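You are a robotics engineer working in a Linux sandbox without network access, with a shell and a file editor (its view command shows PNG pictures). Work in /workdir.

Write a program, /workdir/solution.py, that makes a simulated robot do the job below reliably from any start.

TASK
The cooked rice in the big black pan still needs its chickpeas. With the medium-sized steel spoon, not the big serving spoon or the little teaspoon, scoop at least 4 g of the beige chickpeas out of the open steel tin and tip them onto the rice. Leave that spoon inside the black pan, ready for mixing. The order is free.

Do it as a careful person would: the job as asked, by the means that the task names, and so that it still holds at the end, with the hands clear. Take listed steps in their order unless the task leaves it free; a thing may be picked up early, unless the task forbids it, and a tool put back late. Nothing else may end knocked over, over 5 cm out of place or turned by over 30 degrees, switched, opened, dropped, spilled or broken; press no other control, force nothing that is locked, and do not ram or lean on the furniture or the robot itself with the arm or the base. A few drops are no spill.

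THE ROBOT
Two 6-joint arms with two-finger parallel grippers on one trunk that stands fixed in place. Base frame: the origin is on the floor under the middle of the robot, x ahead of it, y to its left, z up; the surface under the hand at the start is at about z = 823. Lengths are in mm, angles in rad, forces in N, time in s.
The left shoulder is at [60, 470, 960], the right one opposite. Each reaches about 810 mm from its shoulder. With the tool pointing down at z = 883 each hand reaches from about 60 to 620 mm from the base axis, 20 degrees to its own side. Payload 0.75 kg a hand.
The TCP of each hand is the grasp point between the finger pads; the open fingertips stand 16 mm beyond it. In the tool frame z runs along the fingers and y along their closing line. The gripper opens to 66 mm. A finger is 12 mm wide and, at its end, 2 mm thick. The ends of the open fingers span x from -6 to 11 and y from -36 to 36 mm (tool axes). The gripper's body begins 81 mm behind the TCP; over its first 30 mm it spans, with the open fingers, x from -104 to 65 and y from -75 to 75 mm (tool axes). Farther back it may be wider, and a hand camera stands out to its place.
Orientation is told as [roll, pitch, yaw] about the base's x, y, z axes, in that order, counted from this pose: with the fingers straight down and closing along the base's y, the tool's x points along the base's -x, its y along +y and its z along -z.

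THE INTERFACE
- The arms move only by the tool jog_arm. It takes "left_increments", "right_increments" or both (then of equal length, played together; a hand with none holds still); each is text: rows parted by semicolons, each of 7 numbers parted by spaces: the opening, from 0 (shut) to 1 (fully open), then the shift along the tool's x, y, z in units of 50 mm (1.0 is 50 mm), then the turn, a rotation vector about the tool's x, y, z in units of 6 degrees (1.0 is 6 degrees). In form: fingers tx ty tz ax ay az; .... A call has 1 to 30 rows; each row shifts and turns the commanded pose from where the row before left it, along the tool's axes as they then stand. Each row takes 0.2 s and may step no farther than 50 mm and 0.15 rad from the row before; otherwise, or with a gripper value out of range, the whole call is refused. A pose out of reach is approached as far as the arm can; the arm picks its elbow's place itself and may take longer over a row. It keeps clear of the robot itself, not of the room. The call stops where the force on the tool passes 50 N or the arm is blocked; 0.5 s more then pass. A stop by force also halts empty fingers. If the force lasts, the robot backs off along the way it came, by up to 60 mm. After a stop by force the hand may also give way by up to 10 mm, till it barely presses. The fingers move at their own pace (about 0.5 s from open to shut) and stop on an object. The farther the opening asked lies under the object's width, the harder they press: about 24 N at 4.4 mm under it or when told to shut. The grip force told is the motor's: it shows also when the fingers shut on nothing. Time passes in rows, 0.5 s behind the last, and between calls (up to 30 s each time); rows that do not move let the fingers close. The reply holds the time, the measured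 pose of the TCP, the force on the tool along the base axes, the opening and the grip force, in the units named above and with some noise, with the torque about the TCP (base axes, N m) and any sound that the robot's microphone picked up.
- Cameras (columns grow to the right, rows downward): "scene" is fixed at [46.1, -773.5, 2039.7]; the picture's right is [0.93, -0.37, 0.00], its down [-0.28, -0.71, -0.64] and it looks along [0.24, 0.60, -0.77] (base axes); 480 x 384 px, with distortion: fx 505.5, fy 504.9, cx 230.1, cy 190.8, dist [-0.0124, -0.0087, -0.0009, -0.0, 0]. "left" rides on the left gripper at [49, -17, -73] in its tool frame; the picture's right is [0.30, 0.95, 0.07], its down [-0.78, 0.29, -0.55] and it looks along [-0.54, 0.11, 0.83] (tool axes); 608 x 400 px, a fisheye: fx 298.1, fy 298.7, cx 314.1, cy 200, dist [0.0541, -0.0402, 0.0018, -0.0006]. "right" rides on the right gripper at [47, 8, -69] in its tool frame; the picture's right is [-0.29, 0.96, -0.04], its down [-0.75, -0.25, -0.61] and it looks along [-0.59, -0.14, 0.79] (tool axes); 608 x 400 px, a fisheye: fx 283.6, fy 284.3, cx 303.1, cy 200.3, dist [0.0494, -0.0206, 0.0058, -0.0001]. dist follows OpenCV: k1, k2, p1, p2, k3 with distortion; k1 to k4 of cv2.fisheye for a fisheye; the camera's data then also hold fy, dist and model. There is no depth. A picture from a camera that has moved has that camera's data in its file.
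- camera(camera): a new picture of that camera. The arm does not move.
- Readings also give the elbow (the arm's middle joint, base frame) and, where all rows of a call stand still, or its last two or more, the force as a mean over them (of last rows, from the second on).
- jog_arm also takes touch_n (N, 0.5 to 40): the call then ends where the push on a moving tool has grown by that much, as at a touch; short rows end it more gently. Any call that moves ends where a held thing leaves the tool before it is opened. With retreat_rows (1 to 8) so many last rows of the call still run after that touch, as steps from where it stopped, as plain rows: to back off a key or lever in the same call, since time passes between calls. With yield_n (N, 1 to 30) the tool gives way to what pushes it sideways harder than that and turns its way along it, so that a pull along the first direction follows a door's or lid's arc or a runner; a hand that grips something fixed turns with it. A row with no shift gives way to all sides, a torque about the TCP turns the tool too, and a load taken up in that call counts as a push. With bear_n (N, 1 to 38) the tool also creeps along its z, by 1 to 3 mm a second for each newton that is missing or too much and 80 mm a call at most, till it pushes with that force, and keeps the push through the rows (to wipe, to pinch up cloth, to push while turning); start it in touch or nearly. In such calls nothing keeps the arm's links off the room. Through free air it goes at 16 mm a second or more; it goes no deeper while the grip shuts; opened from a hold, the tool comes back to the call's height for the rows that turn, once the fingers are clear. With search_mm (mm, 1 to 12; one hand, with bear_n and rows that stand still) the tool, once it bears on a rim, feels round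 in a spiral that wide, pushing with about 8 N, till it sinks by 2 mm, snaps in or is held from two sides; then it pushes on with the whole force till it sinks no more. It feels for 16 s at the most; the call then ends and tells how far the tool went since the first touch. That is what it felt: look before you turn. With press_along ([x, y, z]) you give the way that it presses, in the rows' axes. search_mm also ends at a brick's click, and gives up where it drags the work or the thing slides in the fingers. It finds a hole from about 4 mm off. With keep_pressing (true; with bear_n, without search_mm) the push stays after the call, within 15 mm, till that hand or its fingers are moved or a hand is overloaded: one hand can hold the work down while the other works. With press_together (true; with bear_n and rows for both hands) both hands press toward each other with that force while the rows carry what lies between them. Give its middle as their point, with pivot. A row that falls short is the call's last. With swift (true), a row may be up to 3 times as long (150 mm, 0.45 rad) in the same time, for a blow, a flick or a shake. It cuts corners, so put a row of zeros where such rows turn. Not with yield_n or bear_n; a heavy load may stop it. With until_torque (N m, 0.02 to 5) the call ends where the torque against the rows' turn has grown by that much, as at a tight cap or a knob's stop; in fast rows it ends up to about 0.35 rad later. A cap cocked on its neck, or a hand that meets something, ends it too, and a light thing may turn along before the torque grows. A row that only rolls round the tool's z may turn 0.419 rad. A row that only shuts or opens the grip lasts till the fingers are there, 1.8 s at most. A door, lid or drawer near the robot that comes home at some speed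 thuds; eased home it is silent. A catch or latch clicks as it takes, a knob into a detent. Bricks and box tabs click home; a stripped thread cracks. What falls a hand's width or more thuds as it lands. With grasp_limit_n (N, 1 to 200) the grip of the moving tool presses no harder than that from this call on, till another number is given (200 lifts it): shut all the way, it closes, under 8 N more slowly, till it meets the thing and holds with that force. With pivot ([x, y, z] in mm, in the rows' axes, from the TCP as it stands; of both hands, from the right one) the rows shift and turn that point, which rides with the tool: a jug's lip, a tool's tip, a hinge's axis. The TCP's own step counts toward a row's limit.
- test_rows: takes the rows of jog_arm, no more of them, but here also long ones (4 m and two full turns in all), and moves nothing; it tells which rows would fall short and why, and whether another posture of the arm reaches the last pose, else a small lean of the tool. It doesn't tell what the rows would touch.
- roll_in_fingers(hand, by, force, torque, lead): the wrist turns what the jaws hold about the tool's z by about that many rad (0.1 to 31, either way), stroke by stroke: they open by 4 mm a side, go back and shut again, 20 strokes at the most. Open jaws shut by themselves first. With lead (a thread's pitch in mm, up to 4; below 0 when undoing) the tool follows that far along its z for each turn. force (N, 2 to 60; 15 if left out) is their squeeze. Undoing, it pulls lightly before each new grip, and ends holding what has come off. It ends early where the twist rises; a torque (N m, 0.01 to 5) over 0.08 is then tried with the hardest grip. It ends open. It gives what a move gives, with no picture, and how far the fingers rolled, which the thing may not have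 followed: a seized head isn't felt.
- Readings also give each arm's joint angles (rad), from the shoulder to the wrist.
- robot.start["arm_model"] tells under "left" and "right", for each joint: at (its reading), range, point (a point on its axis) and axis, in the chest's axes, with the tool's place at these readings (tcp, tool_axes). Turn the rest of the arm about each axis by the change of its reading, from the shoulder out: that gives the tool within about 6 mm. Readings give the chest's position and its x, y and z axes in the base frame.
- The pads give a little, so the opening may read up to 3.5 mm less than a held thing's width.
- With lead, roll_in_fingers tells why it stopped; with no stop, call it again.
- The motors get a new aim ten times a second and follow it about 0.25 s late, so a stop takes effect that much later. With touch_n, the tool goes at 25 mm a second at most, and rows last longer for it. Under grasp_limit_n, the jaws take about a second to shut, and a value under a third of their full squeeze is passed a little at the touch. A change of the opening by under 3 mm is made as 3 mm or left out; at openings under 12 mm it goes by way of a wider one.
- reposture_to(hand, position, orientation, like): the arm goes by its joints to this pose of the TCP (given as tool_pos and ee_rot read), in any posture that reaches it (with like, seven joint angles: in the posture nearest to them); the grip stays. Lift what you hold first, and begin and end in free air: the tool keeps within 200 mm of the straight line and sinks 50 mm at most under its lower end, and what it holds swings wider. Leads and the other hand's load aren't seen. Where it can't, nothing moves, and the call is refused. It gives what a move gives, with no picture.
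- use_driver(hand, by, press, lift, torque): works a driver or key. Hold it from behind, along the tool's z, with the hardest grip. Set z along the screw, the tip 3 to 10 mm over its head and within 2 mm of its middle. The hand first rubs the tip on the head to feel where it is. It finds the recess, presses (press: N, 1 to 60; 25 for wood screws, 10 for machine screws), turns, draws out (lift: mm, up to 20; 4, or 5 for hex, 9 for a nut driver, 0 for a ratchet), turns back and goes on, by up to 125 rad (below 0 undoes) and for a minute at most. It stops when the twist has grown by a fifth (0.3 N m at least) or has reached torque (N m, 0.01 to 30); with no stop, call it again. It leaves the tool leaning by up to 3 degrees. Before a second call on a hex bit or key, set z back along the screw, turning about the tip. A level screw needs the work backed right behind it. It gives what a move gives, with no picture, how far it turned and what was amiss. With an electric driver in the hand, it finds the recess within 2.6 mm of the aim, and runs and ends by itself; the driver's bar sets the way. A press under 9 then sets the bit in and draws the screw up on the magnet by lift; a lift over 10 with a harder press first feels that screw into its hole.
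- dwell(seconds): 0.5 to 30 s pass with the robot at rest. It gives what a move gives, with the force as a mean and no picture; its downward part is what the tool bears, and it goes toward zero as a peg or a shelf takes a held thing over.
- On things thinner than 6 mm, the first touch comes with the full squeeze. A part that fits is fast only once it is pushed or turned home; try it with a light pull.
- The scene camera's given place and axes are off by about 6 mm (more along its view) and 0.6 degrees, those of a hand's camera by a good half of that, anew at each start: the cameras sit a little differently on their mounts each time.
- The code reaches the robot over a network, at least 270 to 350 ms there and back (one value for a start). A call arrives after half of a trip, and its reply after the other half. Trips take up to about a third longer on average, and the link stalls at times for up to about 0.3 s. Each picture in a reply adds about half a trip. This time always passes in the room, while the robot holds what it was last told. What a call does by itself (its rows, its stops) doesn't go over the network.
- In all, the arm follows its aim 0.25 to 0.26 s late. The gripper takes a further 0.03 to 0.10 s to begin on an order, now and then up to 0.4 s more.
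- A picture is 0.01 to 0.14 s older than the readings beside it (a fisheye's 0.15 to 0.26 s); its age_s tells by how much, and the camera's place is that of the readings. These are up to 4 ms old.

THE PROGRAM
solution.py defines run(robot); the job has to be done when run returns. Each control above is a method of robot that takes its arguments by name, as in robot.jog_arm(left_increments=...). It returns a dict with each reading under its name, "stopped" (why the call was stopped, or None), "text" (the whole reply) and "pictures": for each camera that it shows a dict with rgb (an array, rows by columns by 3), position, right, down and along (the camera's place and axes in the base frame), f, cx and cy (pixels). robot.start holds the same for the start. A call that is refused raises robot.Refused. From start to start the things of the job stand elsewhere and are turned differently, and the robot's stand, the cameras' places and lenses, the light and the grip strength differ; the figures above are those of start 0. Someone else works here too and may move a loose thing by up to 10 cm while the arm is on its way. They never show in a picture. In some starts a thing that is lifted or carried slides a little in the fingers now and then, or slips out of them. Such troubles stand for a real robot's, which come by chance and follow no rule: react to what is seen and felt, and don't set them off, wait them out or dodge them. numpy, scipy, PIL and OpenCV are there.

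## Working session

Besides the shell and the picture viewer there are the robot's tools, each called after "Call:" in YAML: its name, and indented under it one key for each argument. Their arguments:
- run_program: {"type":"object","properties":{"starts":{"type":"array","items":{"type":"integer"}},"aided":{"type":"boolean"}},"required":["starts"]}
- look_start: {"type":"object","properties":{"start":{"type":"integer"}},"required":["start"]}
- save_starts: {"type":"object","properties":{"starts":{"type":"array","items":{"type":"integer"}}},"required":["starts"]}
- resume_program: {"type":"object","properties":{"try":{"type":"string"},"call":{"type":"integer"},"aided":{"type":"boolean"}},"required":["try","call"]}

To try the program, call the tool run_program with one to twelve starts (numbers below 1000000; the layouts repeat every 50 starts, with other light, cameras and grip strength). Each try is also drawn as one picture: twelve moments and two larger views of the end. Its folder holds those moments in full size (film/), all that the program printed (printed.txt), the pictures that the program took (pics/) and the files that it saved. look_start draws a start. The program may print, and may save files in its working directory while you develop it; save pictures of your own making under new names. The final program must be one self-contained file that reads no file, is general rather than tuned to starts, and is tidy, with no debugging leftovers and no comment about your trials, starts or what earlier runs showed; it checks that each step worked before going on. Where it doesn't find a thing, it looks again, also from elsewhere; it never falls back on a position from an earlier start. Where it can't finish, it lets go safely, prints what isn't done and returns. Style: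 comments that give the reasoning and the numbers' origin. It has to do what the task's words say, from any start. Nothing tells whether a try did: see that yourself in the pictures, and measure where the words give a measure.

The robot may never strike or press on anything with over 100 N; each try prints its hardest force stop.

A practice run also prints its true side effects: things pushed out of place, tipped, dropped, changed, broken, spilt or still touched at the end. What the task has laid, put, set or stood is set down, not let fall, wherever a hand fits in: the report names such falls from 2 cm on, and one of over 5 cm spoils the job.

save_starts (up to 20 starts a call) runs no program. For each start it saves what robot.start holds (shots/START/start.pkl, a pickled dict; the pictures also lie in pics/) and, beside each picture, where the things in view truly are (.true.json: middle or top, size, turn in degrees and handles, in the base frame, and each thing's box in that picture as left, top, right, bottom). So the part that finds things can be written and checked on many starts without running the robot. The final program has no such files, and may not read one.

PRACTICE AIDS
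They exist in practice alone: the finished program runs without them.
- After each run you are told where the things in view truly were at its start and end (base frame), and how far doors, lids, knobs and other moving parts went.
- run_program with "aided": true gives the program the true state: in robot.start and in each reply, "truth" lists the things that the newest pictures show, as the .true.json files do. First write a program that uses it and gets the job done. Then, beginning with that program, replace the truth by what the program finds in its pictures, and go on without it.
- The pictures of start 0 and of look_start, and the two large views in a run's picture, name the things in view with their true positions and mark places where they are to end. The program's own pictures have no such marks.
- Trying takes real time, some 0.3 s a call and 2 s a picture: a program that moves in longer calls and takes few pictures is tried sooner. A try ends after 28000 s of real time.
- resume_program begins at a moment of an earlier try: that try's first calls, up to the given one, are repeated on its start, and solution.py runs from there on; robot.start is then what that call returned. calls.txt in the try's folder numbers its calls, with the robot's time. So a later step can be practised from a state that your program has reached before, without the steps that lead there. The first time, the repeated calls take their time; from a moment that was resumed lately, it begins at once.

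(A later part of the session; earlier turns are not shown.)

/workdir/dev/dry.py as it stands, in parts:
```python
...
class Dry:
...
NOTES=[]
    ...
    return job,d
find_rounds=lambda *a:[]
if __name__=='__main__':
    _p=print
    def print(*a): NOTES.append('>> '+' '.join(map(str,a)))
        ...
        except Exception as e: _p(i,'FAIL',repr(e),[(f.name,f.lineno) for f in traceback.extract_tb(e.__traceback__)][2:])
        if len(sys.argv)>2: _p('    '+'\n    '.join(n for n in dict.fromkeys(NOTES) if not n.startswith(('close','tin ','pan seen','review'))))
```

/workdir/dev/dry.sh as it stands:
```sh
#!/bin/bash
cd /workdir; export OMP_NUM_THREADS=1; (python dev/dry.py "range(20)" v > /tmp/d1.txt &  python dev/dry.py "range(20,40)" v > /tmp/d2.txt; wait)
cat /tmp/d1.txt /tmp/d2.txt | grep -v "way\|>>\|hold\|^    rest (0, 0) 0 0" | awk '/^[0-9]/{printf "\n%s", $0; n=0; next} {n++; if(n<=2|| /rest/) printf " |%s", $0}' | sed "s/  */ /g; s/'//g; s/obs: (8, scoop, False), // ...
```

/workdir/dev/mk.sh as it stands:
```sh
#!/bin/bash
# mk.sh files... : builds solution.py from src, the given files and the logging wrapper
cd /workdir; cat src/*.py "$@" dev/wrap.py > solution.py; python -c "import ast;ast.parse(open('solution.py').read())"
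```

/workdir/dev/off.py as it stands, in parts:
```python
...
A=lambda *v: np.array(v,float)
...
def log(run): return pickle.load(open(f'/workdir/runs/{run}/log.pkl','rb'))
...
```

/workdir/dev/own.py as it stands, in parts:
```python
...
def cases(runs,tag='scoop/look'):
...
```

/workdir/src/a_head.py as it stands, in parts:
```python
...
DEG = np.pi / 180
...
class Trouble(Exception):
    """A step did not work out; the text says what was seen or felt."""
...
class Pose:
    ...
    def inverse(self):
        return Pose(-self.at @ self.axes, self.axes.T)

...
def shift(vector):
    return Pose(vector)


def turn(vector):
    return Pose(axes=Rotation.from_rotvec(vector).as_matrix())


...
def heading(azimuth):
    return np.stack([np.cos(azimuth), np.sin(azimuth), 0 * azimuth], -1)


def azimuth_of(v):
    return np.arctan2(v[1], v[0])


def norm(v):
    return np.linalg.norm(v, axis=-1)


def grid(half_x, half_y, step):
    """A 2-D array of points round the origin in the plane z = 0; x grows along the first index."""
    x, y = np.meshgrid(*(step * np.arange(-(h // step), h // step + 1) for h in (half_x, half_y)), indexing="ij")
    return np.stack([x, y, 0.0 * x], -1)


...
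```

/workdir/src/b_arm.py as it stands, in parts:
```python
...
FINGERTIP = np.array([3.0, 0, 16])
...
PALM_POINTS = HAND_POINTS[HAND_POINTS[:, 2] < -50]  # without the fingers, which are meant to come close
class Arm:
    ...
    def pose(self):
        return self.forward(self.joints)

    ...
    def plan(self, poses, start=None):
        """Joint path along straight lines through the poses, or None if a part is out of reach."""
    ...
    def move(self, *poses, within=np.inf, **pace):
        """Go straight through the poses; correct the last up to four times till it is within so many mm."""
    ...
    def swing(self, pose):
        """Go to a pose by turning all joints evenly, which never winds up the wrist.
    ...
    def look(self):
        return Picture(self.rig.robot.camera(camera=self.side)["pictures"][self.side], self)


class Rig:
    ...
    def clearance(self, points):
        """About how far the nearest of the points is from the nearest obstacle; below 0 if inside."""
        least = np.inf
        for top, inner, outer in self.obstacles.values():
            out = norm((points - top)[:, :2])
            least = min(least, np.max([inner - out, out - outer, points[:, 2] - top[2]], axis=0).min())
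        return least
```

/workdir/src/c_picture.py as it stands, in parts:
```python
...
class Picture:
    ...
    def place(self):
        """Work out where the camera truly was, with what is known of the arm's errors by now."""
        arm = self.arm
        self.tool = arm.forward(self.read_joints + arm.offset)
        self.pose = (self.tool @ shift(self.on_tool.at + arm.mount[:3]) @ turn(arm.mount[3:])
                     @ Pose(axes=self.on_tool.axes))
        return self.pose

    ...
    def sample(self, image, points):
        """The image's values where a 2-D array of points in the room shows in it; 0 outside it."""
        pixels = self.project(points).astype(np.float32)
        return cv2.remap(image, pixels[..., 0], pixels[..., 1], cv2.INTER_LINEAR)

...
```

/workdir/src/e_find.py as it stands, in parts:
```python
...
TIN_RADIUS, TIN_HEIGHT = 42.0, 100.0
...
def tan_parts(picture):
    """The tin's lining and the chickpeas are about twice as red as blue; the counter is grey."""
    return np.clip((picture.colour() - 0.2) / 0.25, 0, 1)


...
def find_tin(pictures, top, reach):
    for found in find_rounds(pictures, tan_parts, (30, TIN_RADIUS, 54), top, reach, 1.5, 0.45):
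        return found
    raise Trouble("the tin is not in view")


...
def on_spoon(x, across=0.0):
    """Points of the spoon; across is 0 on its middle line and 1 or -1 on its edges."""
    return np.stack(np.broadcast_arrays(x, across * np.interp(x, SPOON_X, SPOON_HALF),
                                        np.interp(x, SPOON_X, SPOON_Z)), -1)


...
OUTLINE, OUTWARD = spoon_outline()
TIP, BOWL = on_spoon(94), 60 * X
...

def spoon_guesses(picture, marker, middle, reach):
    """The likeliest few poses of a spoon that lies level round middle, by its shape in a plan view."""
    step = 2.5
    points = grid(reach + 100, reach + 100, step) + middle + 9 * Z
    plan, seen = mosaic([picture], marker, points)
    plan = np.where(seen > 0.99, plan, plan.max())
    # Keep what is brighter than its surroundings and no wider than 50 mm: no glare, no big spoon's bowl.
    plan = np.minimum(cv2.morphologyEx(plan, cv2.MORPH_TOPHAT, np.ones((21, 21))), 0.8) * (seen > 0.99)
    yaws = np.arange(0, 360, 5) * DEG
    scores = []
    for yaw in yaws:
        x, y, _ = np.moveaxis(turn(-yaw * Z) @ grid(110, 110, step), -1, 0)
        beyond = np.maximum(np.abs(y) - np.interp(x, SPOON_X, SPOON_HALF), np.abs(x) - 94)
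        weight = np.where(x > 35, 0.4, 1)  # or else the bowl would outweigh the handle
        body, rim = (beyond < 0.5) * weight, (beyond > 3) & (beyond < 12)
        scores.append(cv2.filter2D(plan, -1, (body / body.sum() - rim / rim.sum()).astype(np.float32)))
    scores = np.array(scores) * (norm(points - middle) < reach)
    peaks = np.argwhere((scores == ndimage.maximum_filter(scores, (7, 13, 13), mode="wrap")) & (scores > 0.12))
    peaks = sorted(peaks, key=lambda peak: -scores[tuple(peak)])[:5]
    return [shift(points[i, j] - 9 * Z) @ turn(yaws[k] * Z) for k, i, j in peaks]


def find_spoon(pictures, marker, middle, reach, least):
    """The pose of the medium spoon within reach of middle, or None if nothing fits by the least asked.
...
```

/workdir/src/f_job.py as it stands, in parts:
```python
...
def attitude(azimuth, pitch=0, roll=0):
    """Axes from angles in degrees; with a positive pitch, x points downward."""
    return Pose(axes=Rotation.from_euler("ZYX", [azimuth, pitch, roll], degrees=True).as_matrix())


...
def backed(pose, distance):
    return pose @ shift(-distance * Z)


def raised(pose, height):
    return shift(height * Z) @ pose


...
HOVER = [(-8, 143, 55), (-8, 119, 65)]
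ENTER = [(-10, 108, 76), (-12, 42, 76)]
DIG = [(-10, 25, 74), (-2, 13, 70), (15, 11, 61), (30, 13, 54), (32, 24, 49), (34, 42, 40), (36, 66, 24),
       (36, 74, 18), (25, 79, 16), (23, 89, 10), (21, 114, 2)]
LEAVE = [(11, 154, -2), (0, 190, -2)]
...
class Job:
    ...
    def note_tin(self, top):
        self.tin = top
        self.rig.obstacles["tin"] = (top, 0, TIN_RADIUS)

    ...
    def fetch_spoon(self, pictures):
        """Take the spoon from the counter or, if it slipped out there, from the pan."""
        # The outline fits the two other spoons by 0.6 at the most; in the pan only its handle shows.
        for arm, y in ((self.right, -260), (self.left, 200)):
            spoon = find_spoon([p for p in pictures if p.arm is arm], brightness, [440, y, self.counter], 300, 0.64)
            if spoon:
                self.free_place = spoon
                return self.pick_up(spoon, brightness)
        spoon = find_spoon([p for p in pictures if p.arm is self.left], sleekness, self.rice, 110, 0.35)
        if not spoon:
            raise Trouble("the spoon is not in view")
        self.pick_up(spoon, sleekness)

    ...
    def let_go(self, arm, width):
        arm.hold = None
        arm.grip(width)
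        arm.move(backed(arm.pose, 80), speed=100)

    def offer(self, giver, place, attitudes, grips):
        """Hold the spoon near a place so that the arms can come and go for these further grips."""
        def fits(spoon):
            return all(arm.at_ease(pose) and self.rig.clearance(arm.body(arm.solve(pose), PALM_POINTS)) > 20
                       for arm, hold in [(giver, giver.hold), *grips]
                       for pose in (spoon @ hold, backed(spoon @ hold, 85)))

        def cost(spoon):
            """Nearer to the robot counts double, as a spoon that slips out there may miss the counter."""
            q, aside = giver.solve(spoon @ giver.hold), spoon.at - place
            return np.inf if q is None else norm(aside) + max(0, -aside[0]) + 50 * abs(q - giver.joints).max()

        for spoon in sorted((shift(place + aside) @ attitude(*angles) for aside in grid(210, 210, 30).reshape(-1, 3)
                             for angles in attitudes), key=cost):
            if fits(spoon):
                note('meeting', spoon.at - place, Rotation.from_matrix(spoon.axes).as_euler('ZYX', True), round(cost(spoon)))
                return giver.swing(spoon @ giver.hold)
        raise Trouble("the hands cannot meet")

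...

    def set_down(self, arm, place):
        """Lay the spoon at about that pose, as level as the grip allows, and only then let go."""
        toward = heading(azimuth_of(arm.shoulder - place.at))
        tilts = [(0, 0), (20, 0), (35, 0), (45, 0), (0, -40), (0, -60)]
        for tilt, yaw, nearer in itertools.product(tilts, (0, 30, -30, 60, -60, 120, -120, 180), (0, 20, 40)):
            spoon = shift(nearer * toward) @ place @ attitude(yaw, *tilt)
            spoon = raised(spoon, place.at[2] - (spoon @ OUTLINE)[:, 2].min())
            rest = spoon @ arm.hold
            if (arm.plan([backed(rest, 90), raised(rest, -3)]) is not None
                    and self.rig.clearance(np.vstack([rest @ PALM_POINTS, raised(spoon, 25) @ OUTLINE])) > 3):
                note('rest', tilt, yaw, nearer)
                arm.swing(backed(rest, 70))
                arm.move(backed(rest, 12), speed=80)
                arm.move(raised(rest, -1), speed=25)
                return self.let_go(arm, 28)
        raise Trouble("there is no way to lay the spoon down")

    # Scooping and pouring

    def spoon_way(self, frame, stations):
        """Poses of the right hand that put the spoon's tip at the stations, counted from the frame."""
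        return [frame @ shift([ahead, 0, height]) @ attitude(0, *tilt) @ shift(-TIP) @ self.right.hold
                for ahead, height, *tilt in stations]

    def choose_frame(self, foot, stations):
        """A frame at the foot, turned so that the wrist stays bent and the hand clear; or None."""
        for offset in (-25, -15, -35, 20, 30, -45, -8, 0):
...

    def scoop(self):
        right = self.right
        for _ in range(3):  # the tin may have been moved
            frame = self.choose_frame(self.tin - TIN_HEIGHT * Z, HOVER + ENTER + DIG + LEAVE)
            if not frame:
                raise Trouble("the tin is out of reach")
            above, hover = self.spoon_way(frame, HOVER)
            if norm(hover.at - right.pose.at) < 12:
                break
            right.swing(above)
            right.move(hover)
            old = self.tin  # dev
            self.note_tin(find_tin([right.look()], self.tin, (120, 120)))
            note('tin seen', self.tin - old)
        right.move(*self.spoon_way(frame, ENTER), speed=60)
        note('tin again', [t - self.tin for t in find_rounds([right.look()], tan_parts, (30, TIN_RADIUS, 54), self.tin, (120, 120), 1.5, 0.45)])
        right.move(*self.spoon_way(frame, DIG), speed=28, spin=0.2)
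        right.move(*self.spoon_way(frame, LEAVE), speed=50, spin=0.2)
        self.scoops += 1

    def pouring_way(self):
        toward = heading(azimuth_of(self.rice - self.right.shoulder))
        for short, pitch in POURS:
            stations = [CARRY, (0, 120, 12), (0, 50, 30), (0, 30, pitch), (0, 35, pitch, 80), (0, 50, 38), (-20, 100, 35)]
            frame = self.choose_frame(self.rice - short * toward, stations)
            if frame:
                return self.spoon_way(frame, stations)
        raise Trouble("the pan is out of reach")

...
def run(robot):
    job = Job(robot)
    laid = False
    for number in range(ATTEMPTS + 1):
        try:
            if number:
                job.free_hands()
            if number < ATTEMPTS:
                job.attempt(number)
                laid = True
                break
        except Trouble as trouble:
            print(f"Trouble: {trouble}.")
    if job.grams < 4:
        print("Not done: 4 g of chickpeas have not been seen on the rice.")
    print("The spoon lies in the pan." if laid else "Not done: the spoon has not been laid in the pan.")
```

```bash
cd /workdir; python - <<'E'
import re
p='src/e_find.py'; s=open(p).read()
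s=s.replace('''def spoon_guesses(''','''def bowl_aside(picture, tin, spoon):
    """How far sideways (mm) the bowl is from where it should be: it shows grey before the tin's tan inside."""
    offsets = grid(8, 60, 1.5)
    points = spoon @ (offsets + BOWL + 10 * Z)
    sight = points - picture.pose.at
    in_mouth = norm(points + sight * (tin[2] - points[..., 2:]) / sight[..., 2:] - tin) < TIN_RADIUS - 6
    steel = offsets[in_mouth & (picture.sample(tan_parts(picture), points) < 0.5)]
    note('steel', len(steel), np.percentile(steel[:, 1], [5, 50, 95]) if len(steel) else None)
    if len(steel) < 70:  # a quarter of the bowl's width
        raise Trouble("the spoon's bowl does not show over the tin")
    return np.median(steel[:, 1])


def spoon_guesses(''')
open(p,'w').write(s)
p='src/f_job.py'; s=open(p).read()
a=s.index('    def scoop(self):'); b=s.index('    def pouring_way')
s=s[:a]+'''    def hover_over_tin(self):
        """Hold the spoon over the tin, which may have been moved, and give the frame to scoop in."""
        right = self.right
        for looks in range(5):
            frame = self.choose_frame(self.tin - TIN_HEIGHT * Z, HOVER + ENTER + DIG + LEAVE)
            if not frame:
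                raise Trouble("the tin is out of reach")
            above, hover = self.spoon_way(frame, HOVER)
            if looks and norm(hover.at - right.pose.at) < 12:
                return frame
            right.swing(above)
            right.move(hover)
            picture, expected = right.look(), self.tin
            self.note_tin(find_tin([picture], expected, (120, 120)))
            note('tin seen', self.tin - expected)
            if norm(self.tin - expected) < 15:  # the spoon may have swung round the grip, by 15 degrees at times
                grip = right.hold @ FINGERTIP
                swung = bowl_aside(picture, self.tin, right.spoon) / norm(BOWL - grip)
                right.hold = shift(grip) @ turn(-swung * Z) @ shift(-grip) @ right.hold
        raise Trouble("the tin does not stay under the spoon")

    def scoop(self):
        frame = self.hover_over_tin()
        self.right.move(*self.spoon_way(frame, ENTER), speed=60)
        self.right.move(*self.spoon_way(frame, DIG), speed=28, spin=0.2)
        self.right.move(*self.spoon_way(frame, LEAVE), speed=50, spin=0.2)
        self.scoops += 1

'''+s[b:]
a=s.index('    def set_down(self'); b=s.index('    # Scooping and pouring')
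s=s[:a]+'''    def set_down(self, arm, place):
        """Lay the spoon at about that pose, as level as the grip allows, and only then let go."""
        toward = heading(azimuth_of(arm.shoulder - place.at))
        tilts = [(0, 0), (20, 0), (35, 0), (45, 0), (0, -40), (0, -60)]
        options = []
        for (rank, tilt), yaw, nearer in itertools.product(enumerate(tilts), range(0, 360, 30), (0, 20, 40)):
            spoon = shift(nearer * toward) @ place @ attitude(yaw, *tilt)
            spoon = raised(spoon, place.at[2] - (spoon @ OUTLINE)[:, 2].min())
            rest = spoon @ arm.hold
            path = arm.plan([backed(rest, 90), raised(rest, -3)])
            if path is not None and self.rig.clearance(np.vstack([rest @ PALM_POINTS, raised(spoon, 25) @ OUTLINE])) > 3:
                # Crosswise it may land on other cutlery, and a wide turn of a joint swings it about.
                cost = 40 * rank + nearer + 60 * abs(np.sin(yaw * DEG)) + 30 * abs(path[0] - arm.joints).max()
                options.append((cost, rest, (tilt, yaw, nearer)))  # dev
                continue  # dev
                options.append((cost, rest))
        if not options:
            raise Trouble("there is no way to lay the spoon down")
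        rest = min(options, key=lambda option: option[0])[1]
        note('rest', *min(options, key=lambda option: option[0])[2])
        arm.swing(backed(rest, 70))
        arm.move(backed(rest, 12), speed=80)
        arm.move(raised(rest, -1), speed=25)
        self.let_go(arm, 28)

'''+s[b:]
s=s.replace('''        spoon = find_spoon([p for p in pictures if p.arm is self.left], sleekness, self.rice, 110, 0.35)
        if not spoon:
            raise Trouble("the spoon is not in view")
''','''        spoon = find_spoon([p for p in pictures if p.arm is self.left], sleekness, self.rice, 110, 0.35)
        if not (spoon and self.free_place):
            raise Trouble("the spoon is not in view")
''')
s=s.replace("except Trouble as trouble:","except (Trouble, robot.Refused) as trouble:")
open(p,'w').write(s)
p='dev/dry.py'; s=open(p).read()
s=s.replace("find_rounds=lambda *a:[]","find_rounds=lambda *a:[]\nbowl_aside=lambda *a:float(os.environ.get('ASIDE',0))*(a[2] is not None and not NOTES[-9:].count('aside') and not NOTES.append('aside'))")
s=s.replace("('close','tin ',","('aside','close','tin ',")
open(p,'w').write(s)
E
cat dev/own.py | head -30; cat > dev/own3.py <<'E'
exec(open('/workdir/dev/own.py').read().split("if __name__")[0])
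prev=None
def note(*a): print(*a,end=' ')
for run,P,S,T in cases(sys.argv[1:]):
    if prev==(run,P.n-2): continue
    prev=(run,P.n); e=[e for e in log(run) if e['n']<P.n and 'state' in e][-1]; tin=A(*e['state']['job']['tin'][1])
    y=(S.inverse@T@on_spoon(60))[1]
    if run<'033': S=S@shift(on_spoon(-46))@attitude(0,4.5)@shift(-on_spoon(-46))
    v=bowl_aside(P,tin,S); hold=S.inverse@P.tool; grip=hold@FINGERTIP
    hold=shift(grip)@turn(-v/norm(BOWL-grip)*Z)@shift(-grip)@hold; S2=P.tool@hold.inverse
    print(run[9:],P.n,'bowl',round(y),'tip before',np.round(S.inverse@T@TIP-TIP),'after',np.round(S2.inverse@T@TIP-TIP))
E
OMP_NUM_THREADS=1 python dev/own3.py $(ls runs | grep "^03[013]")
```

```text
exec(open('/workdir/dev/off.py').read())
def cases(runs,tag='scoop/look'):
  for run in runs:
    rig,Ps=pictures(run); L=log(run)
    for P in Ps:
        if tag not in P.tag: continue
        e=[e for e in L if e['n']<P.n and 'state' in e][-1]; arm=rig.right; h=e['state']['right']['hold']; d=A(*e['state']['job']['dev_shift'][1])
        rig.reading=P.e['reading']; S=arm.pose@Pose(h[1],np.array(h[2])).inverse
        t=P.truth['spoon']; hh=S.inverse@(d+t['handles'][0])
        dy=min(np.arange(-40,40,0.5),key=lambda a:abs((azimuth_of((S@attitude(0,5)@attitude(a)).x)/DEG-t['yaw']+180)%360-180))
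        yield run,P,S,S@shift([hh[0],hh[1],0])@attitude(dy)@shift(26.5*X)
if __name__=='__main__':
    ims=[]
    for run,P,S,T in cases(sys.argv[1:]):
        print(run,P.n,(S.inverse@T@TIP-TIP)); ims.append(cv2.resize(draw(P,T)[:200,170:440],None,fx=1.2,fy=1.2))
    sheet(ims[:16],4)
steel 220 [-10.6   2.2  16.5] 2 83 bowl 5 tip before [-4.  6. 11.] after [-4.  3. 11.]
steel 269 [-30.  -13.5   3. ] 3 109 bowl -14 tip before [ -6. -19.  11.] after [-5. -2. 11.]
steel 235 [-16.5  -1.5  13.5] 3 143 bowl 1 tip before [-2.  1. 11.] after [-2.  3. 11.]
steel 237 [-13.8   0.   15. ] 11 75 bowl 2 tip before [-3.  2. 11.] after [-3.  2. 11.]
steel 204 [-10.5   1.5  15. ] 11 104 bowl 2 tip before [-5.  3. 11.] after [-5.  1. 11.]
steel 269 [-27.  -10.5   6. ] 12 76 bowl -13 tip before [ -4. -17.  11.] after [-3. -4. 11.]
steel 245 [-15.   0.  15.] 12 105 bowl -1 tip before [-2. -1. 11.] after [-2. -1. 11.]
steel 221 [-10.5   3.   16.5] 13 75 bowl 3 tip before [-3.  5. 11.] after [-3.  1. 11.]
steel 222 [-10.5   3.   16.5] 13 106 bowl 4 tip before [-4.  5. 11.] after [-4.  1. 11.]
steel 306 [-36.   -3.8  15. ] 14 77 bowl 1 tip before [-1.  1. 11.] after [-1.  6. 11.]
steel 258 [-19.5  -3.8  12. ] 15 77 bowl -4 tip before [ 1. -6. 11.] after [ 1. -1. 11.]
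steel 267 [-16.5   0.   16.5] 4 104 bowl 1 tip before [-2.  2. 11.] after [-2.  2. 11.]
steel 236 [-13.5   1.5  15.4] 5 78 bowl 4 tip before [-3.  5. 11.] after [-3.  3. 11.]
steel 258 [-21.   -4.5  10.5] 5 106 bowl -4 tip before [ 5. -5. 11.] after [ 5.  1. 11.]
steel 274 [-24.   -7.5   9.5] 6 74 bowl -9 tip before [ -4. -11.  11.] after [-3. -1. 11.]
steel 254 [-18.   -3.   12.5] 8 76 bowl -3 tip before [ 2. -3. 11.] after [ 2.  1. 11.]
steel 253 [-28.5 -13.5   2.1] 8 111 bowl -12 tip before [  5. -15.  11.] after [ 6.  4. 11.]
steel 227 [-13.5   0.   15. ] 9 104 bowl 1 tip before [ 1.  1. 11.] after [ 1.  1. 11.]
steel 261 [-19.5  -3.   12. ] 16 80 bowl -5 tip before [ 1. -6.  0.] after [ 1. -2.  0.]
steel 241 [-15.   0.  15.] 17 81 bowl 0 tip before [-4.  1.  0.] after [-4.  1.  0.]
steel 239 [-13.5   1.5  15.1] 18 79 bowl 1 tip before [-3.  1.  0.] after [-3. -1.  0.]
steel 242 [-18.  -3.  12.] 20 77 bowl 0 tip before [-1. -1.  0.] after [-1.  3.  0.]
steel 263 [-22.5  -6.    9. ] 21 112 bowl -6 tip before [ 2. -8.  0.] after [ 3. -0.  0.]
steel 254 [-25.5  -9.    6. ] 22 219 bowl -8 tip before [  0. -10.   0.] after [1. 2. 0.]
steel 264 [-19.5  -3.   13.5] 23 78 bowl -3 tip before [ 3. -5. -0.] after [ 3. -0. -0.]
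steel 311 [-34.5  -6.   13.5] 25 76 bowl -2 tip before [-1. -3. -0.] after [-1.  5. -0.]
steel 261 [-13.5   1.5  18. ] 29 108 bowl 2 tip before [-2.  2.  0.] after [-2.  0.  0.]
steel 262 [-25.5  -9.    7.5] 35 75 bowl -9 tip before [ -2. -12.   0.] after [-1.  0. -0.]
steel 161 [-6.   3.  13.5] 8 114 bowl 6 tip before [-2.  8.  0.] after [-2.  4.  0.]
```

```bash
cd /workdir; dev/mk.sh; time ASIDE=14 dev/dry.sh | cut -c1-200
```

```text
0 ok 145 1377 up 24 scoop x 30 pour low -235 pour 3 | -90 30 0 -0 10 25 359 | -30 -90 0 55 20 0 153
1 ok 146 1597 up 24 scoop x 21 offer low -230 pour 2 | -60 30 0 -0 10 25 348 | 0 30 0 55 35 -0 64
2 ok 141 1633 obs 2 set_down True up 24 scoop x 28 pour low -238 pour 2 | -60 30 0 -0 10 25 257 | 0 90 0 55 35 -0 129 | rest 0 0 0 20
3 ok 131 1661 obs 1 set_down True hand 26 take_over True up 24 scoop x 25 pour low -237 pour 2 | -30 30 0 15 10 45 117 | -30 120 0 55 35 -0 193 | rest 0 0 0 40
4 ok 141 1387 up 24 scoop x 6 pour low -224 pour 3 | -30 30 0 -0 10 25 257 | 0 -90 0 55 20 0 109
5 ok 144 1361 up 24 scoop x -26 offer low -222 pour 3 | -180 30 0 -0 10 25 490 | -120 -30 0 55 35 -0 276 | rest 0 0 0 20
6 ok 136 1540 up 24 scoop x -38 pour low -235 pour 2 | -30 0 0 15 10 45 136 | 0 -60 0 55 35 -0 96
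7 ok 138 1503 up 24 scoop x 12 scoop low -229 pour 3 | -60 30 0 -0 10 25 195 | 0 0 0 55 35 -0 40
8 ok 146 1656 up 24 scoop x -43 scoop low -232 pour 2 | -60 30 0 -0 10 25 339 | 0 60 0 55 35 -0 99
9 ok 141 1573 up 24 scoop x -11 pour low -223 pour 2 | -90 30 0 -0 10 25 299 | -30 30 0 55 35 -0 111
10 ok 140 1403 up 24 scoop x 54 pour low -223 pour 2 | -30 0 0 15 10 25 96 | 0 0 0 55 35 -0 38
11 ok 137 1420 up 24 scoop x 49 pour low -222 pour 2 | -30 0 0 15 10 25 95 | 0 30 0 55 35 -0 60
12 ok 146 1546 up 24 scoop x -14 scoop low -232 pour 2 | 0 30 0 15 10 45 267 | 0 0 0 55 35 -0 34
13 ok 141 1512 up 24 scoop x -32 pour low -224 pour 3 | -90 0 0 -0 10 25 257 | -30 0 0 55 35 -0 98
14 ok 149 1577 up 24 scoop x -8 pour low -226 pour 3 | -120 30 0 -0 10 25 488 | -60 30 0 55 35 -0 161
15 ok 151 1497 up 24 scoop x 43 pour low -239 pour 3 | 0 0 0 -0 10 25 250 | 0 0 0 40 35 0 21
16 ok 146 1504 up 24 scoop x -42 pour low -229 pour 2 | -30 30 0 15 10 45 308 | -30 0 0 55 35 -0 91
17 ok 143 1271 up 24 scoop x 42 pour low -233 pour 3 | -30 30 0 -0 10 25 257 | 0 -90 0 55 35 -0 113
18 ok 138 1395 up 24 scoop x -45 pour low -231 pour 3 | -180 30 0 -0 10 25 385 | -120 -90 0 55 35 -0 285
19 ok 144 1580 up 24 scoop x -40 pour low -223 pour 3 | -60 30 0 -0 10 25 304 | 0 0 0 55 35 -0 43
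20 ok 142 1559 hand 30 watch True up 24 scoop x 27 scoop low -231 pour 2 | 0 30 0 -0 10 25 174 | 0 30 0 40 35 0 56
21 ok 137 1669 up 24 scoop x -1 offer low -239 pour 2 | -30 30 0 15 10 45 123 | -60 60 0 55 35 -0 175 | rest 0 0 0 20
22 ok 138 1398 up 24 scoop x 24 pour low -233 pour 2 | -120 0 0 15 10 25 265 | -60 30 0 55 35 -0 160 | rest 0 0 0 20
23 ok 141 1353 up 24 scoop x -46 scoop low -234 pour 3 | -210 30 0 -0 10 25 545 | -150 -60 0 55 35 -0 327 | rest 0 0 0 40
24 ok 138 1372 up 24 scoop x 11 pour low -221 pour 2 | -90 30 0 -0 10 25 274 | -30 0 0 55 35 -0 98
25 ok 136 1469 up 24 scoop x 13 pour low -236 pour 3 | -30 30 0 15 10 45 113 | 0 30 0 55 35 -0 78
26 ok 129 1522 up 24 scoop x 36 pour low -239 pour 2 | 0 0 0 15 10 45 40 | 0 0 0 55 35 -0 28
27 ok 137 1345 up 24 scoop x 19 pour low -228 pour 3 | -120 30 0 -0 10 25 269 | -60 -30 0 55 35 -0 163
28 ok 149 1613 up 24 scoop x -43 scoop low -229 pour 3 | -120 30 0 -0 10 25 467 | -60 60 0 55 35 -0 190
29 ok 140 1672 obs 1 set_down True up 24 scoop x -48 scoop low -222 pour 2 | -120 30 0 -0 10 25 345 | -90 90 0 55 35 -0 253 | rest 0 0 0 40
30 ok 141 1635 up 24 scoop x 9 offer low -225 pour 2 | -30 0 0 15 10 25 141 | -30 60 0 55 35 -0 129
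31 ok 145 1476 up 24 scoop x 48 pour low -221 pour 2 | -30 30 0 -0 10 25 295 | 0 30 0 55 35 -0 61
32 ok 138 1436 up 24 scoop x 29 pour low -230 pour 2 | -60 30 0 -0 10 25 197 | 0 0 0 55 35 -0 43
33 ok 142 1322 up 24 scoop x 21 pour low -228 pour 3 | -30 30 0 -0 10 25 217 | 0 -60 0 55 35 -0 93
34 ok 130 1315 up 24 scoop x 32 pour low -220 pour 2 | -90 0 0 15 10 45 220 | -60 -30 0 55 35 -0 157
35 ok 140 1558 hand 17 take_over up 24 scoop x -48 pour low -229 pour 2 | -150 0 0 15 10 45 471 | -90 30 0 55 35 -0 223 | rest 0 0 0 20
36 ok 149 1406 up 24 scoop x 0 pour low -225 pour 3 | -90 30 0 -0 10 25 429 | -60 0 0 55 35 -0 151
37 ok 146 1617 up 24 scoop x 33 scoop low -235 pour 2 | -30 30 0 -0 10 25 272 | 0 30 0 55 35 -0 61
38 ok 136 1418 up 24 scoop x 35 offer low -230 pour 2 | 0 30 0 15 10 45 74 | 0 0 0 55 35 -0 27
39 ok 152 1739 up 24 scoop x 29 offer low -232 pour 2 | -60 30 0 -0 10 25 396 | 0 30 0 55 35 -0 66
real	0m48.477s
user	1m34.296s
sys	0m0.167s
```

```bash
cd /workdir; python - <<'E'
p='src/f_job.py'; s=open(p).read()
s=s.replace('''            if fits(spoon):
''','''            if self.rig.clearance(spoon @ OUTLINE) > 12 and fits(spoon):
''')
open(p,'w').write(s)
E
dev/mk.sh; for a in 14 -14; do ASIDE=$a dev/dry.sh | cut -c1-200 | grep "obs\|FAIL\|hand\|rest"; echo; done
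```

```text
2 ok 142 1729 up 24 scoop x 28 pour low -255 offer 2 | -60 30 0 -0 10 25 257 | 0 120 0 55 20 0 161 | rest 0 0 0 20
3 ok 131 1562 up 24 scoop x 25 pour low -237 pour 2 | -30 30 0 15 10 45 117 | -90 60 0 40 35 0 216 | rest 0 0 0 40
5 ok 144 1361 up 24 scoop x -26 offer low -222 pour 2 | -180 30 0 -0 10 25 490 | -120 -30 0 55 35 -0 276 | rest 0 0 0 20
20 ok 142 1559 hand 30 watch True up 24 scoop x 27 scoop low -231 pour 2 | 0 30 0 -0 10 25 174 | 0 30 0 40 35 0 56
21 ok 137 1669 up 24 scoop x -1 offer low -239 pour 2 | -30 30 0 15 10 45 123 | -60 60 0 55 35 -0 175 | rest 0 0 0 20
22 ok 138 1398 up 24 scoop x 24 pour low -233 pour 2 | -120 0 0 15 10 25 265 | -60 30 0 55 35 -0 160 | rest 0 0 0 20
23 ok 141 1353 up 24 scoop x -46 scoop low -234 pour 2 | -210 30 0 -0 10 25 545 | -150 -60 0 55 35 -0 327 | rest 0 0 0 40
29 ok 141 1654 up 24 scoop x -48 scoop low -222 pour 3 | -120 30 0 -0 10 25 345 | -120 60 0 40 20 0 278 | rest 0 0 0 40
35 ok 140 1558 hand 17 take_over up 24 scoop x -48 pour low -229 pour 2 | -150 0 0 15 10 45 471 | -90 30 0 55 35 -0 223 | rest 0 0 0 20

2 ok 140 1527 up 24 scoop x 28 pour low -237 pour 2 | -60 30 0 -0 10 25 257 | -90 30 0 40 35 0 198 | rest 0 0 0 20
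3 ok 131 1584 up 24 scoop x 25 pour low -236 pour 2 | -30 30 0 15 10 45 117 | 0 60 0 70 35 -0 208 | rest 20 0 0 0
20 ok 142 1558 hand 30 watch True up 24 scoop x 27 scoop low -230 pour 2 | 0 30 0 -0 10 25 174 | 0 30 0 40 35 0 55
21 ok 138 1734 up 24 scoop x -1 offer low -238 pour 2 | -30 30 0 15 10 45 123 | 0 60 0 70 35 -0 186 | rest 0 0 0 20
22 ok 139 1401 up 24 scoop x 26 pour low -232 pour 2 | -120 0 0 15 10 25 265 | -30 0 0 70 35 -0 194 | rest 0 0 0 20
23 ok 142 1362 up 24 scoop x -46 scoop low -234 pour 3 | -210 30 0 -0 10 25 545 | -120 -90 0 70 35 -0 371 | rest 0 0 0 40
28 ok 150 1541 up 24 scoop x -43 scoop low -228 pour 3 | -120 30 0 -0 10 25 467 | -30 0 0 70 35 -0 192 | rest 0 0 0 20
29 ok 141 1631 up 24 scoop x -48 scoop low -223 pour 2 | -120 30 0 -0 10 25 345 | -120 60 0 40 20 0 301 | rest 0 0 0 40
35 ok 141 1542 hand 17 take_over up 24 scoop x -48 pour low -229 pour 2 | -150 0 0 15 10 45 471 | -60 0 0 70 35 -0 245 | rest 0 0 0 40
```

Call:
run_program:
  starts: [0,1,7,10,24,26,27,28,30,31,32,33]
  aided: true

```text
start 0: the program ran to its end; ended at 276 s after 107 calls; force stops 0; side effects: none; picture: runs/038_start0/film.png
truly, at the start (base frame, mm): spoon middle [408.0, -154.0, 832.0], turned 168.0 degrees; chickpea tin middle [490.0, -2.0, 873.0], turned -65.0 degrees; black cooking pan middle [470.0, 329.0, 880.0], turned -54.0 degrees; tea pan middle [438.0, -619.0, 872.0], turned -65.0 degrees; steel tumbler middle [573.0, 77.0, 869.0], turned -73.0 degrees
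truly, at the end (base frame, mm): spoon middle [470.0, 333.0, 873.0], turned 52.0 degrees; chickpea tin middle [490.0, -1.0, 873.0], turned -65.0 degrees; black cooking pan middle [470.0, 329.0, 880.0], turned -54.0 degrees; tea pan middle [438.0, -619.0, 872.0], turned -65.0 degrees; top left drawer unit drawer middle [503.0, 433.0, 694.0], slid to 0.0 (shut 0.0, open 475.0); steel tumbler middle [573.0, 77.0, 869.0], turned -73.0 degrees; chickpea tin lid middle [637.0, 627.0, 831.0], turned -42.0 degrees; rice cooker heat dial middle [780.0, 345.0, 875.0], turned to 210.0 degrees (shut 210.0, open 0.0)
truly, parts that move: large burner knob turns from 0 (shut) to 180 (open) degrees: 0 at the start, 0 to 0 on the way, 0 at the end; left pot cupboard door turns from 0 (shut) to 108 (open) degrees: 0 at the start, 0 to 0 on the way, 0 at the end; top left drawer unit drawer slides from 0 (shut) to 475 (open) mm: 0 at the start, 0 to 0 on the way, 0 at the end; rice cooker heat dial turns from 210 (shut) to 0 (open) degrees: 210 at the start, 210 to 210 on the way, 210 at the end; second left drawer unit drawer slides from 0 (shut) to 475 (open) mm: 0 at the start, 0 to 0 on the way, 0 at the end; blender speed dial turns from 0 (shut) to 120 (open) degrees: 0 at the start, 0 to 0 on the way, 0 at the end
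About 5.6 g of chickpeas are on the rice.
The spoon lies in the pan.

start 1: the program ran to its end; ended at 279 s after 104 calls; force stops 0; side effects: none; picture: runs/038_start1/film.png
truly, at the start (base frame, mm): spoon middle [291.0, -346.0, 829.0], turned 103.0 degrees; chickpea tin middle [404.0, -180.0, 871.0], turned 93.0 degrees; black cooking pan middle [442.0, 124.0, 877.0], turned -37.0 degrees; steel tumbler middle [523.0, -165.0, 867.0], turned -97.0 degrees; steel tumbler middle [516.0, -286.0, 867.0], turned -58.0 degrees
truly, at the end (base frame, mm): spoon middle [449.0, 134.0, 868.0], turned 27.0 degrees; chickpea tin middle [404.0, -180.0, 871.0], turned 93.0 degrees; black cooking pan middle [442.0, 124.0, 877.0], turned -37.0 degrees; chickpea tin lid middle [492.0, 388.0, 828.0], turned -140.0 degrees; steel rice spoon middle [519.0, -533.0, 832.0], turned -89.0 degrees; rice cooker heat dial middle [739.0, 113.0, 873.0], turned to 210.0 degrees (shut 210.0, open 0.0); steel tumbler middle [516.0, -286.0, 867.0], turned -58.0 degrees; steel tumbler middle [523.0, -165.0, 867.0], turned -97.0 degrees; tea pan middle [369.0, -845.0, 870.0], turned -95.0 degrees; teaspoon middle [571.0, -420.0, 825.0], turned -89.0 degrees
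truly, parts that move: rice cooker heat dial turns from 210 (shut) to 0 (open) degrees: 210 at the start, 210 to 210 on the way, 210 at the end; blender speed dial turns from 0 (shut) to 120 (open) degrees: 0 at the start, 0 to 0 on the way, 0 at the end
About 9.7 g of chickpeas are on the rice.
The spoon lies in the pan.

start 7: the program ran to its end; ended at 277 s after 104 calls; force stops 0; side effects: none; picture: runs/038_start7/film.png
truly, at the start (base frame, mm): spoon middle [288.0, -262.0, 827.0], turned -74.0 degrees; chickpea tin middle [365.0, -106.0, 869.0], turned 11.0 degrees; black cooking pan middle [442.0, 190.0, 875.0], turned -78.0 degrees; steel tumbler middle [467.0, -134.0, 865.0], turned -98.0 degrees; steel tumbler middle [600.0, -220.0, 865.0], turned -47.0 degrees
truly, at the end (base frame, mm): spoon middle [438.0, 194.0, 869.0], turned 47.0 degrees; chickpea tin middle [367.0, -104.0, 869.0], turned 12.0 degrees; black cooking pan middle [442.0, 190.0, 875.0], turned -78.0 degrees; chickpea tin lid middle [564.0, 447.0, 826.0], turned -41.0 degrees; tea pan middle [331.0, -794.0, 868.0], turned -90.0 degrees; steel rice spoon middle [511.0, -509.0, 830.0], turned -78.0 degrees; rice cooker heat dial middle [745.0, 169.0, 871.0], turned to 210.0 degrees (shut 210.0, open 0.0); steel tumbler middle [467.0, -134.0, 865.0], turned -98.0 degrees; teaspoon middle [562.0, -391.0, 823.0], turned -97.0 degrees
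truly, parts that move: rice cooker heat dial turns from 210 (shut) to 0 (open) degrees: 210 at the start, 210 to 210 on the way, 210 at the end; top left drawer unit drawer slides from 0 (shut) to 475 (open) mm: 0 at the start, 0 to 0 on the way, 0 at the end; large burner knob turns from 0 (shut) to 180 (open) degrees: 0 at the start, 0 to 0 on the way, 0 at the end; blender speed dial turns from 0 (shut) to 120 (open) degrees: 0 at the start, 0 to 0 on the way, 0 at the end
About 10.7 g of chickpeas are on the rice.
The spoon lies in the pan.

start 10: the program ran to its end; ended at 321 s after 129 calls; force stops 0; side effects: none; picture: runs/038_start10/film.png
truly, at the start (base frame, mm): spoon middle [331.0, -268.0, 823.0], turned 17.0 degrees; chickpea tin middle [460.0, -95.0, 864.0], turned -39.0 degrees; black cooking pan middle [421.0, 196.0, 870.0], turned -94.0 degrees; steel tumbler middle [564.0, -176.0, 860.0], turned -70.0 degrees; steel tumbler middle [572.0, -72.0, 860.0], turned -94.0 degrees
truly, at the end (base frame, mm): spoon middle [418.0, 198.0, 865.0], turned 41.0 degrees; chickpea tin middle [468.0, -96.0, 864.0], turned -39.0 degrees; black cooking pan middle [421.0, 196.0, 870.0], turned -94.0 degrees; steel rice spoon middle [486.0, -458.0, 826.0], turned -115.0 degrees; tea pan middle [353.0, -783.0, 863.0], turned -91.0 degrees; top left drawer unit drawer middle [513.0, 288.0, 685.0], slid to 0.0 (shut 0.0, open 475.0); chickpea tin lid middle [608.0, 488.0, 822.0], turned -91.0 degrees; steel tumbler middle [572.0, -72.0, 860.0], turned -94.0 degrees
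truly, parts that move: rice cooker heat dial turns from 210 (shut) to 0 (open) degrees: 210 at the start, 210 to 210 on the way, 210 at the end; top left drawer unit drawer slides from 0 (shut) to 475 (open) mm: 0 at the start, 0 to 0 on the way, 0 at the end; large burner knob turns from 0 (shut) to 180 (open) degrees: 0 at the start, 0 to 0 on the way, 0 at the end; left pot cupboard door turns from 0 (shut) to 108 (open) degrees: 0 at the start, 0 to 0 on the way, 0 at the end; blender speed dial turns from 0 (shut) to 120 (open) degrees: 0 at the start, 0 to 0 on the way, 0 at the end
Trouble: the spoon is no longer where it was.
About 11.8 g of chickpeas are on the rice.
The spoon lies in the pan.

start 24: the program ran to its end; ended at 332 s after 137 calls; force stops 0; side effects: none; picture: runs/038_start24/film.png
truly, at the start (base frame, mm): spoon middle [381.0, -128.0, 820.0], turned -92.0 degrees; chickpea tin middle [518.0, -149.0, 861.0], turned -129.0 degrees; black cooking pan middle [479.0, 181.0, 868.0], turned -165.0 degrees
truly, at the end (base frame, mm): spoon middle [480.0, 186.0, 859.0], turned 72.0 degrees; chickpea tin middle [519.0, -149.0, 861.0], turned -129.0 degrees; black cooking pan middle [479.0, 181.0, 868.0], turned -165.0 degrees; chickpea tin lid middle [587.0, 470.0, 819.0], turned -52.0 degrees; top left drawer unit drawer middle [548.0, 239.0, 682.0], slid to 0.0 (shut 0.0, open 475.0); sponge middle [376.0, 609.0, 828.0]
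truly, parts that move: top left drawer unit drawer slides from 0 (shut) to 475 (open) mm: 0 at the start, 0 to 0 on the way, 0 at the end; rice cooker heat dial turns from 210 (shut) to 0 (open) degrees: 210 at the start, 210 to 210 on the way, 210 at the end; left pot cupboard door turns from 0 (shut) to 108 (open) degrees: 0 at the start, 0 to 0 on the way, 0 at the end
Trouble: the spoon is no longer where it was.
About 7.7 g of chickpeas are on the rice.
The spoon lies in the pan.

start 26: the program ran to its end; ended at 336 s after 140 calls; force stops 0; side effects: none; picture: runs/038_start26/film.png
truly, at the start (base frame, mm): spoon middle [394.0, -342.0, 838.0], turned 26.0 degrees; chickpea tin middle [374.0, -166.0, 879.0], turned -37.0 degrees; black cooking pan middle [404.0, 135.0, 886.0], turned -171.0 degrees; steel tumbler middle [514.0, -205.0, 875.0], turned -119.0 degrees; steel tumbler middle [558.0, -298.0, 875.0], turned -131.0 degrees
truly, at the end (base frame, mm): spoon middle [408.0, 137.0, 880.0], turned 31.0 degrees; chickpea tin middle [391.0, -169.0, 879.0], turned -46.0 degrees; black cooking pan middle [404.0, 135.0, 886.0], turned -171.0 degrees; chickpea tin lid middle [552.0, 434.0, 837.0], turned -53.0 degrees; top left drawer unit drawer middle [493.0, 216.0, 700.0], slid to 0.0 (shut 0.0, open 475.0); steel rice spoon middle [495.0, -545.0, 841.0], turned -54.0 degrees; sponge middle [327.0, 589.0, 845.0]; steel tumbler middle [558.0, -298.0, 875.0], turned -131.0 degrees
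truly, parts that move: rice cooker heat dial turns from 210 (shut) to 0 (open) degrees: 210 at the start, 210 to 210 on the way, 210 at the end; top left drawer unit drawer slides from 0 (shut) to 475 (open) mm: 0 at the start, 0 to 0 on the way, 0 at the end; blender speed dial turns from 0 (shut) to 120 (open) degrees: 0 at the start, 0 to 0 on the way, 0 at the end; large burner knob turns from 0 (shut) to 180 (open) degrees: 0 at the start, 0 to 0 on the way, 0 at the end; left pot cupboard door turns from 0 (shut) to 108 (open) degrees: 0 at the start, 0 to 0 on the way, 0 at the end
Trouble: the right arm stopped: stopped in row 10 (right hand): the held thing left the tool; the commanded pose is now the measured one.
About 10.8 g of chickpeas are on the rice.
The spoon lies in the pan.

start 27: the program ran to its end; ended at 226 s after 95 calls; force stops 0; side effects: dessert spoon is still touched; picture: runs/038_start27/film.png
truly, at the start (base frame, mm): spoon middle [438.0, -250.0, 825.0], turned -36.0 degrees; chickpea tin middle [522.0, -61.0, 867.0], turned 62.0 degrees; black cooking pan middle [519.0, 231.0, 873.0], turned -82.0 degrees; steel tumbler middle [628.0, -48.0, 863.0], turned -109.0 degrees
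truly, at the end (base frame, mm): spoon middle [457.0, -117.0, 1026.0], turned -2.0 degrees; chickpea tin middle [522.0, -61.0, 867.0], turned 62.0 degrees; black cooking pan middle [519.0, 231.0, 873.0], turned -82.0 degrees; steel tumbler middle [628.0, -48.0, 863.0], turned -109.0 degrees; steel tumbler middle [645.0, -154.0, 863.0], turned -92.0 degrees
truly, parts that move: left pot cupboard door turns from 0 (shut) to 108 (open) degrees: 0 at the start, 0 to 0 on the way, 0 at the end
Trouble: the right fingers shut on nothing.
Trouble: there is no way to lay the spoon down.
Trouble: there is no way to lay the spoon down.
Trouble: there is no way to lay the spoon down.
Trouble: there is no way to lay the spoon down.
Trouble: there is no way to lay the spoon down.
Trouble: there is no way to lay the spoon down.
Trouble: there is no way to lay the spoon down.
Trouble: there is no way to lay the spoon down.
Not done: 4 g of chickpeas have not been seen on the rice.
Not done: the spoon has not been laid in the pan.

start 28: the program ran to its end; ended at 285 s after 104 calls; force stops 0; side effects: none; picture: runs/038_start28/film.png
truly, at the start (base frame, mm): spoon middle [462.0, -300.0, 828.0], turned 94.0 degrees; chickpea tin middle [346.0, -126.0, 869.0], turned -132.0 degrees; black cooking pan middle [517.0, 138.0, 875.0], turned 176.0 degrees; steel tumbler middle [621.0, -140.0, 865.0], turned -118.0 degrees; steel tumbler middle [590.0, -265.0, 865.0], turned -100.0 degrees
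truly, at the end (base frame, mm): spoon middle [499.0, 152.0, 868.0], turned 64.0 degrees; chickpea tin middle [345.0, -126.0, 869.0], turned -132.0 degrees; black cooking pan middle [517.0, 138.0, 875.0], turned 176.0 degrees; top left drawer unit drawer middle [524.0, 230.0, 690.0], slid to 0.0 (shut 0.0, open 475.0); chickpea tin lid middle [658.0, 410.0, 827.0], turned -94.0 degrees; rice cooker heat dial middle [799.0, 136.0, 871.0], turned to 210.0 degrees (shut 210.0, open 0.0); steel tumbler middle [621.0, -140.0, 865.0], turned -118.0 degrees; steel rice spoon middle [555.0, -520.0, 831.0], turned -97.0 degrees
truly, parts that move: rice cooker heat dial turns from 210 (shut) to 0 (open) degrees: 210 at the start, 210 to 210 on the way, 210 at the end; top left drawer unit drawer slides from 0 (shut) to 475 (open) mm: 0 at the start, 0 to 0 on the way, 0 at the end; blender speed dial turns from 0 (shut) to 120 (open) degrees: 0 at the start, 0 to 0 on the way, 0 at the end; second left drawer unit drawer slides from 0 (shut) to 475 (open) mm: 0 at the start, 0 to 0 on the way, 0 at the end
About 9.8 g of chickpeas are on the rice.
The spoon lies in the pan.

start 30: the program ran to its end; ended at 275 s after 102 calls; force stops 0; side effects: none; picture: runs/038_start30/film.png
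truly, at the start (base frame, mm): spoon middle [296.0, -243.0, 824.0], turned -59.0 degrees; chickpea tin middle [425.0, -250.0, 865.0], turned 172.0 degrees; black cooking pan middle [459.0, 95.0, 872.0], turned 75.0 degrees; steel tumbler middle [550.0, -204.0, 861.0], turned -78.0 degrees; steel tumbler middle [565.0, -314.0, 861.0], turned -98.0 degrees
truly, at the end (base frame, mm): spoon middle [452.0, 91.0, 867.0], turned 65.0 degrees; chickpea tin middle [425.0, -250.0, 865.0], turned 172.0 degrees; black cooking pan middle [459.0, 95.0, 872.0], turned 75.0 degrees; chickpea tin lid middle [573.0, 388.0, 823.0], turned -77.0 degrees; top left drawer unit drawer middle [512.0, 191.0, 686.0], slid to 0.0 (shut 0.0, open 475.0); steel rice spoon middle [507.0, -543.0, 827.0], turned -81.0 degrees; tea pan middle [344.0, -812.0, 865.0], turned -111.0 degrees; rice cooker heat dial middle [778.0, 73.0, 867.0], turned to 210.0 degrees (shut 210.0, open 0.0); steel tumbler middle [550.0, -204.0, 861.0], turned -78.0 degrees
truly, parts that move: rice cooker heat dial turns from 210 (shut) to 0 (open) degrees: 210 at the start, 210 to 210 on the way, 210 at the end; top left drawer unit drawer slides from 0 (shut) to 475 (open) mm: 0 at the start, 0 to 0 on the way, 0 at the end; left pot cupboard door turns from 0 (shut) to 108 (open) degrees: 0 at the start, 0 to 0 on the way, 0 at the end; blender speed dial turns from 0 (shut) to 120 (open) degrees: 0 at the start, 0 to 0 on the way, 0 at the end
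About 9.0 g of chickpeas are on the rice.
The spoon lies in the pan.

start 31: the program ran to its end; ended at 281 s after 109 calls; force stops 0; side effects: none; picture: runs/038_start31/film.png
truly, at the start (base frame, mm): spoon middle [344.0, -289.0, 820.0], turned 106.0 degrees; chickpea tin middle [457.0, -145.0, 862.0], turned 67.0 degrees; black cooking pan middle [427.0, 134.0, 868.0], turned -96.0 degrees; steel tumbler middle [604.0, -236.0, 858.0], turned -105.0 degrees; steel tumbler middle [658.0, -153.0, 858.0], turned -142.0 degrees
truly, at the end (base frame, mm): spoon middle [425.0, 138.0, 861.0], turned 38.0 degrees; chickpea tin middle [457.0, -145.0, 862.0], turned 67.0 degrees; black cooking pan middle [427.0, 134.0, 868.0], turned -96.0 degrees; chickpea tin lid middle [570.0, 398.0, 819.0], turned -66.0 degrees; top left drawer unit drawer middle [530.0, 232.0, 683.0], slid to 0.0 (shut 0.0, open 475.0)
truly, parts that move: top left drawer unit drawer slides from 0 (shut) to 475 (open) mm: 0 at the start, 0 to 0 on the way, 0 at the end; rice cooker heat dial turns from 210 (shut) to 0 (open) degrees: 210 at the start, 210 to 210 on the way, 210 at the end; left pot cupboard door turns from 0 (shut) to 108 (open) degrees: 0 at the start, 0 to 0 on the way, 0 at the end; blender speed dial turns from 0 (shut) to 120 (open) degrees: 0 at the start, 0 to 0 on the way, 0 at the end
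About 6.9 g of chickpeas are on the rice.
The spoon lies in the pan.

start 32: the program ran to its end; ended at 280 s after 113 calls; force stops 0; side effects: none; picture: runs/038_start32/film.png
truly, at the start (base frame, mm): spoon middle [475.0, -292.0, 829.0], turned -95.0 degrees; chickpea tin middle [477.0, -98.0, 870.0], turned 148.0 degrees; black cooking pan middle [462.0, 197.0, 876.0], turned -85.0 degrees; steel tumbler middle [633.0, -85.0, 866.0], turned -85.0 degrees
truly, at the end (base frame, mm): spoon middle [464.0, 196.0, 870.0], turned 30.0 degrees; chickpea tin middle [485.0, -95.0, 870.0], turned 147.0 degrees; black cooking pan middle [462.0, 197.0, 876.0], turned -85.0 degrees; chickpea tin lid middle [544.0, 490.0, 828.0], turned -45.0 degrees; top left drawer unit drawer middle [514.0, 291.0, 691.0], slid to 0.0 (shut 0.0, open 475.0); tea pan middle [411.0, -777.0, 869.0], turned -136.0 degrees
truly, parts that move: rice cooker heat dial turns from 210 (shut) to 0 (open) degrees: 210 at the start, 210 to 210 on the way, 210 at the end; top left drawer unit drawer slides from 0 (shut) to 475 (open) mm: 0 at the start, 0 to 0 on the way, 0 at the end; large burner knob turns from 0 (shut) to 180 (open) degrees: 0 at the start, 0 to 0 on the way, 0 at the end
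About 9.9 g of chickpeas are on the rice.
The spoon lies in the pan.

start 33: the program ran to its end; ended at 281 s after 108 calls; force stops 0; side effects: none; picture: runs/038_start33/film.png
truly, at the start (base frame, mm): spoon middle [504.0, -192.0, 826.0], turned -168.0 degrees; chickpea tin middle [434.0, -24.0, 867.0], turned -177.0 degrees; black cooking pan middle [431.0, 267.0, 874.0], turned -96.0 degrees; steel tumbler middle [630.0, -62.0, 863.0], turned -47.0 degrees
truly, at the end (base frame, mm): spoon middle [429.0, 270.0, 868.0], turned 43.0 degrees; chickpea tin middle [433.0, -24.0, 867.0], turned -177.0 degrees; black cooking pan middle [431.0, 267.0, 874.0], turned -96.0 degrees; top left drawer unit drawer middle [556.0, 318.0, 688.0], slid to 0.0 (shut 0.0, open 475.0); tea pan middle [456.0, -760.0, 866.0], turned -88.0 degrees; sponge middle [384.0, 688.0, 833.0]
truly, parts that move: left pot cupboard door turns from 0 (shut) to 108 (open) degrees: 0 at the start, 0 to 0 on the way, 0 at the end; top left drawer unit drawer slides from 0 (shut) to 475 (open) mm: 0 at the start, 0 to 0 on the way, 0 at the end; rice cooker heat dial turns from 210 (shut) to 0 (open) degrees: 210 at the start, 210 to 210 on the way, 210 at the end; blender speed dial turns from 0 (shut) to 120 (open) degrees: 0 at the start, 0 to 0 on the way, 0 at the end
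About 9.7 g of chickpeas are on the rice.
The spoon lies in the pan.
```

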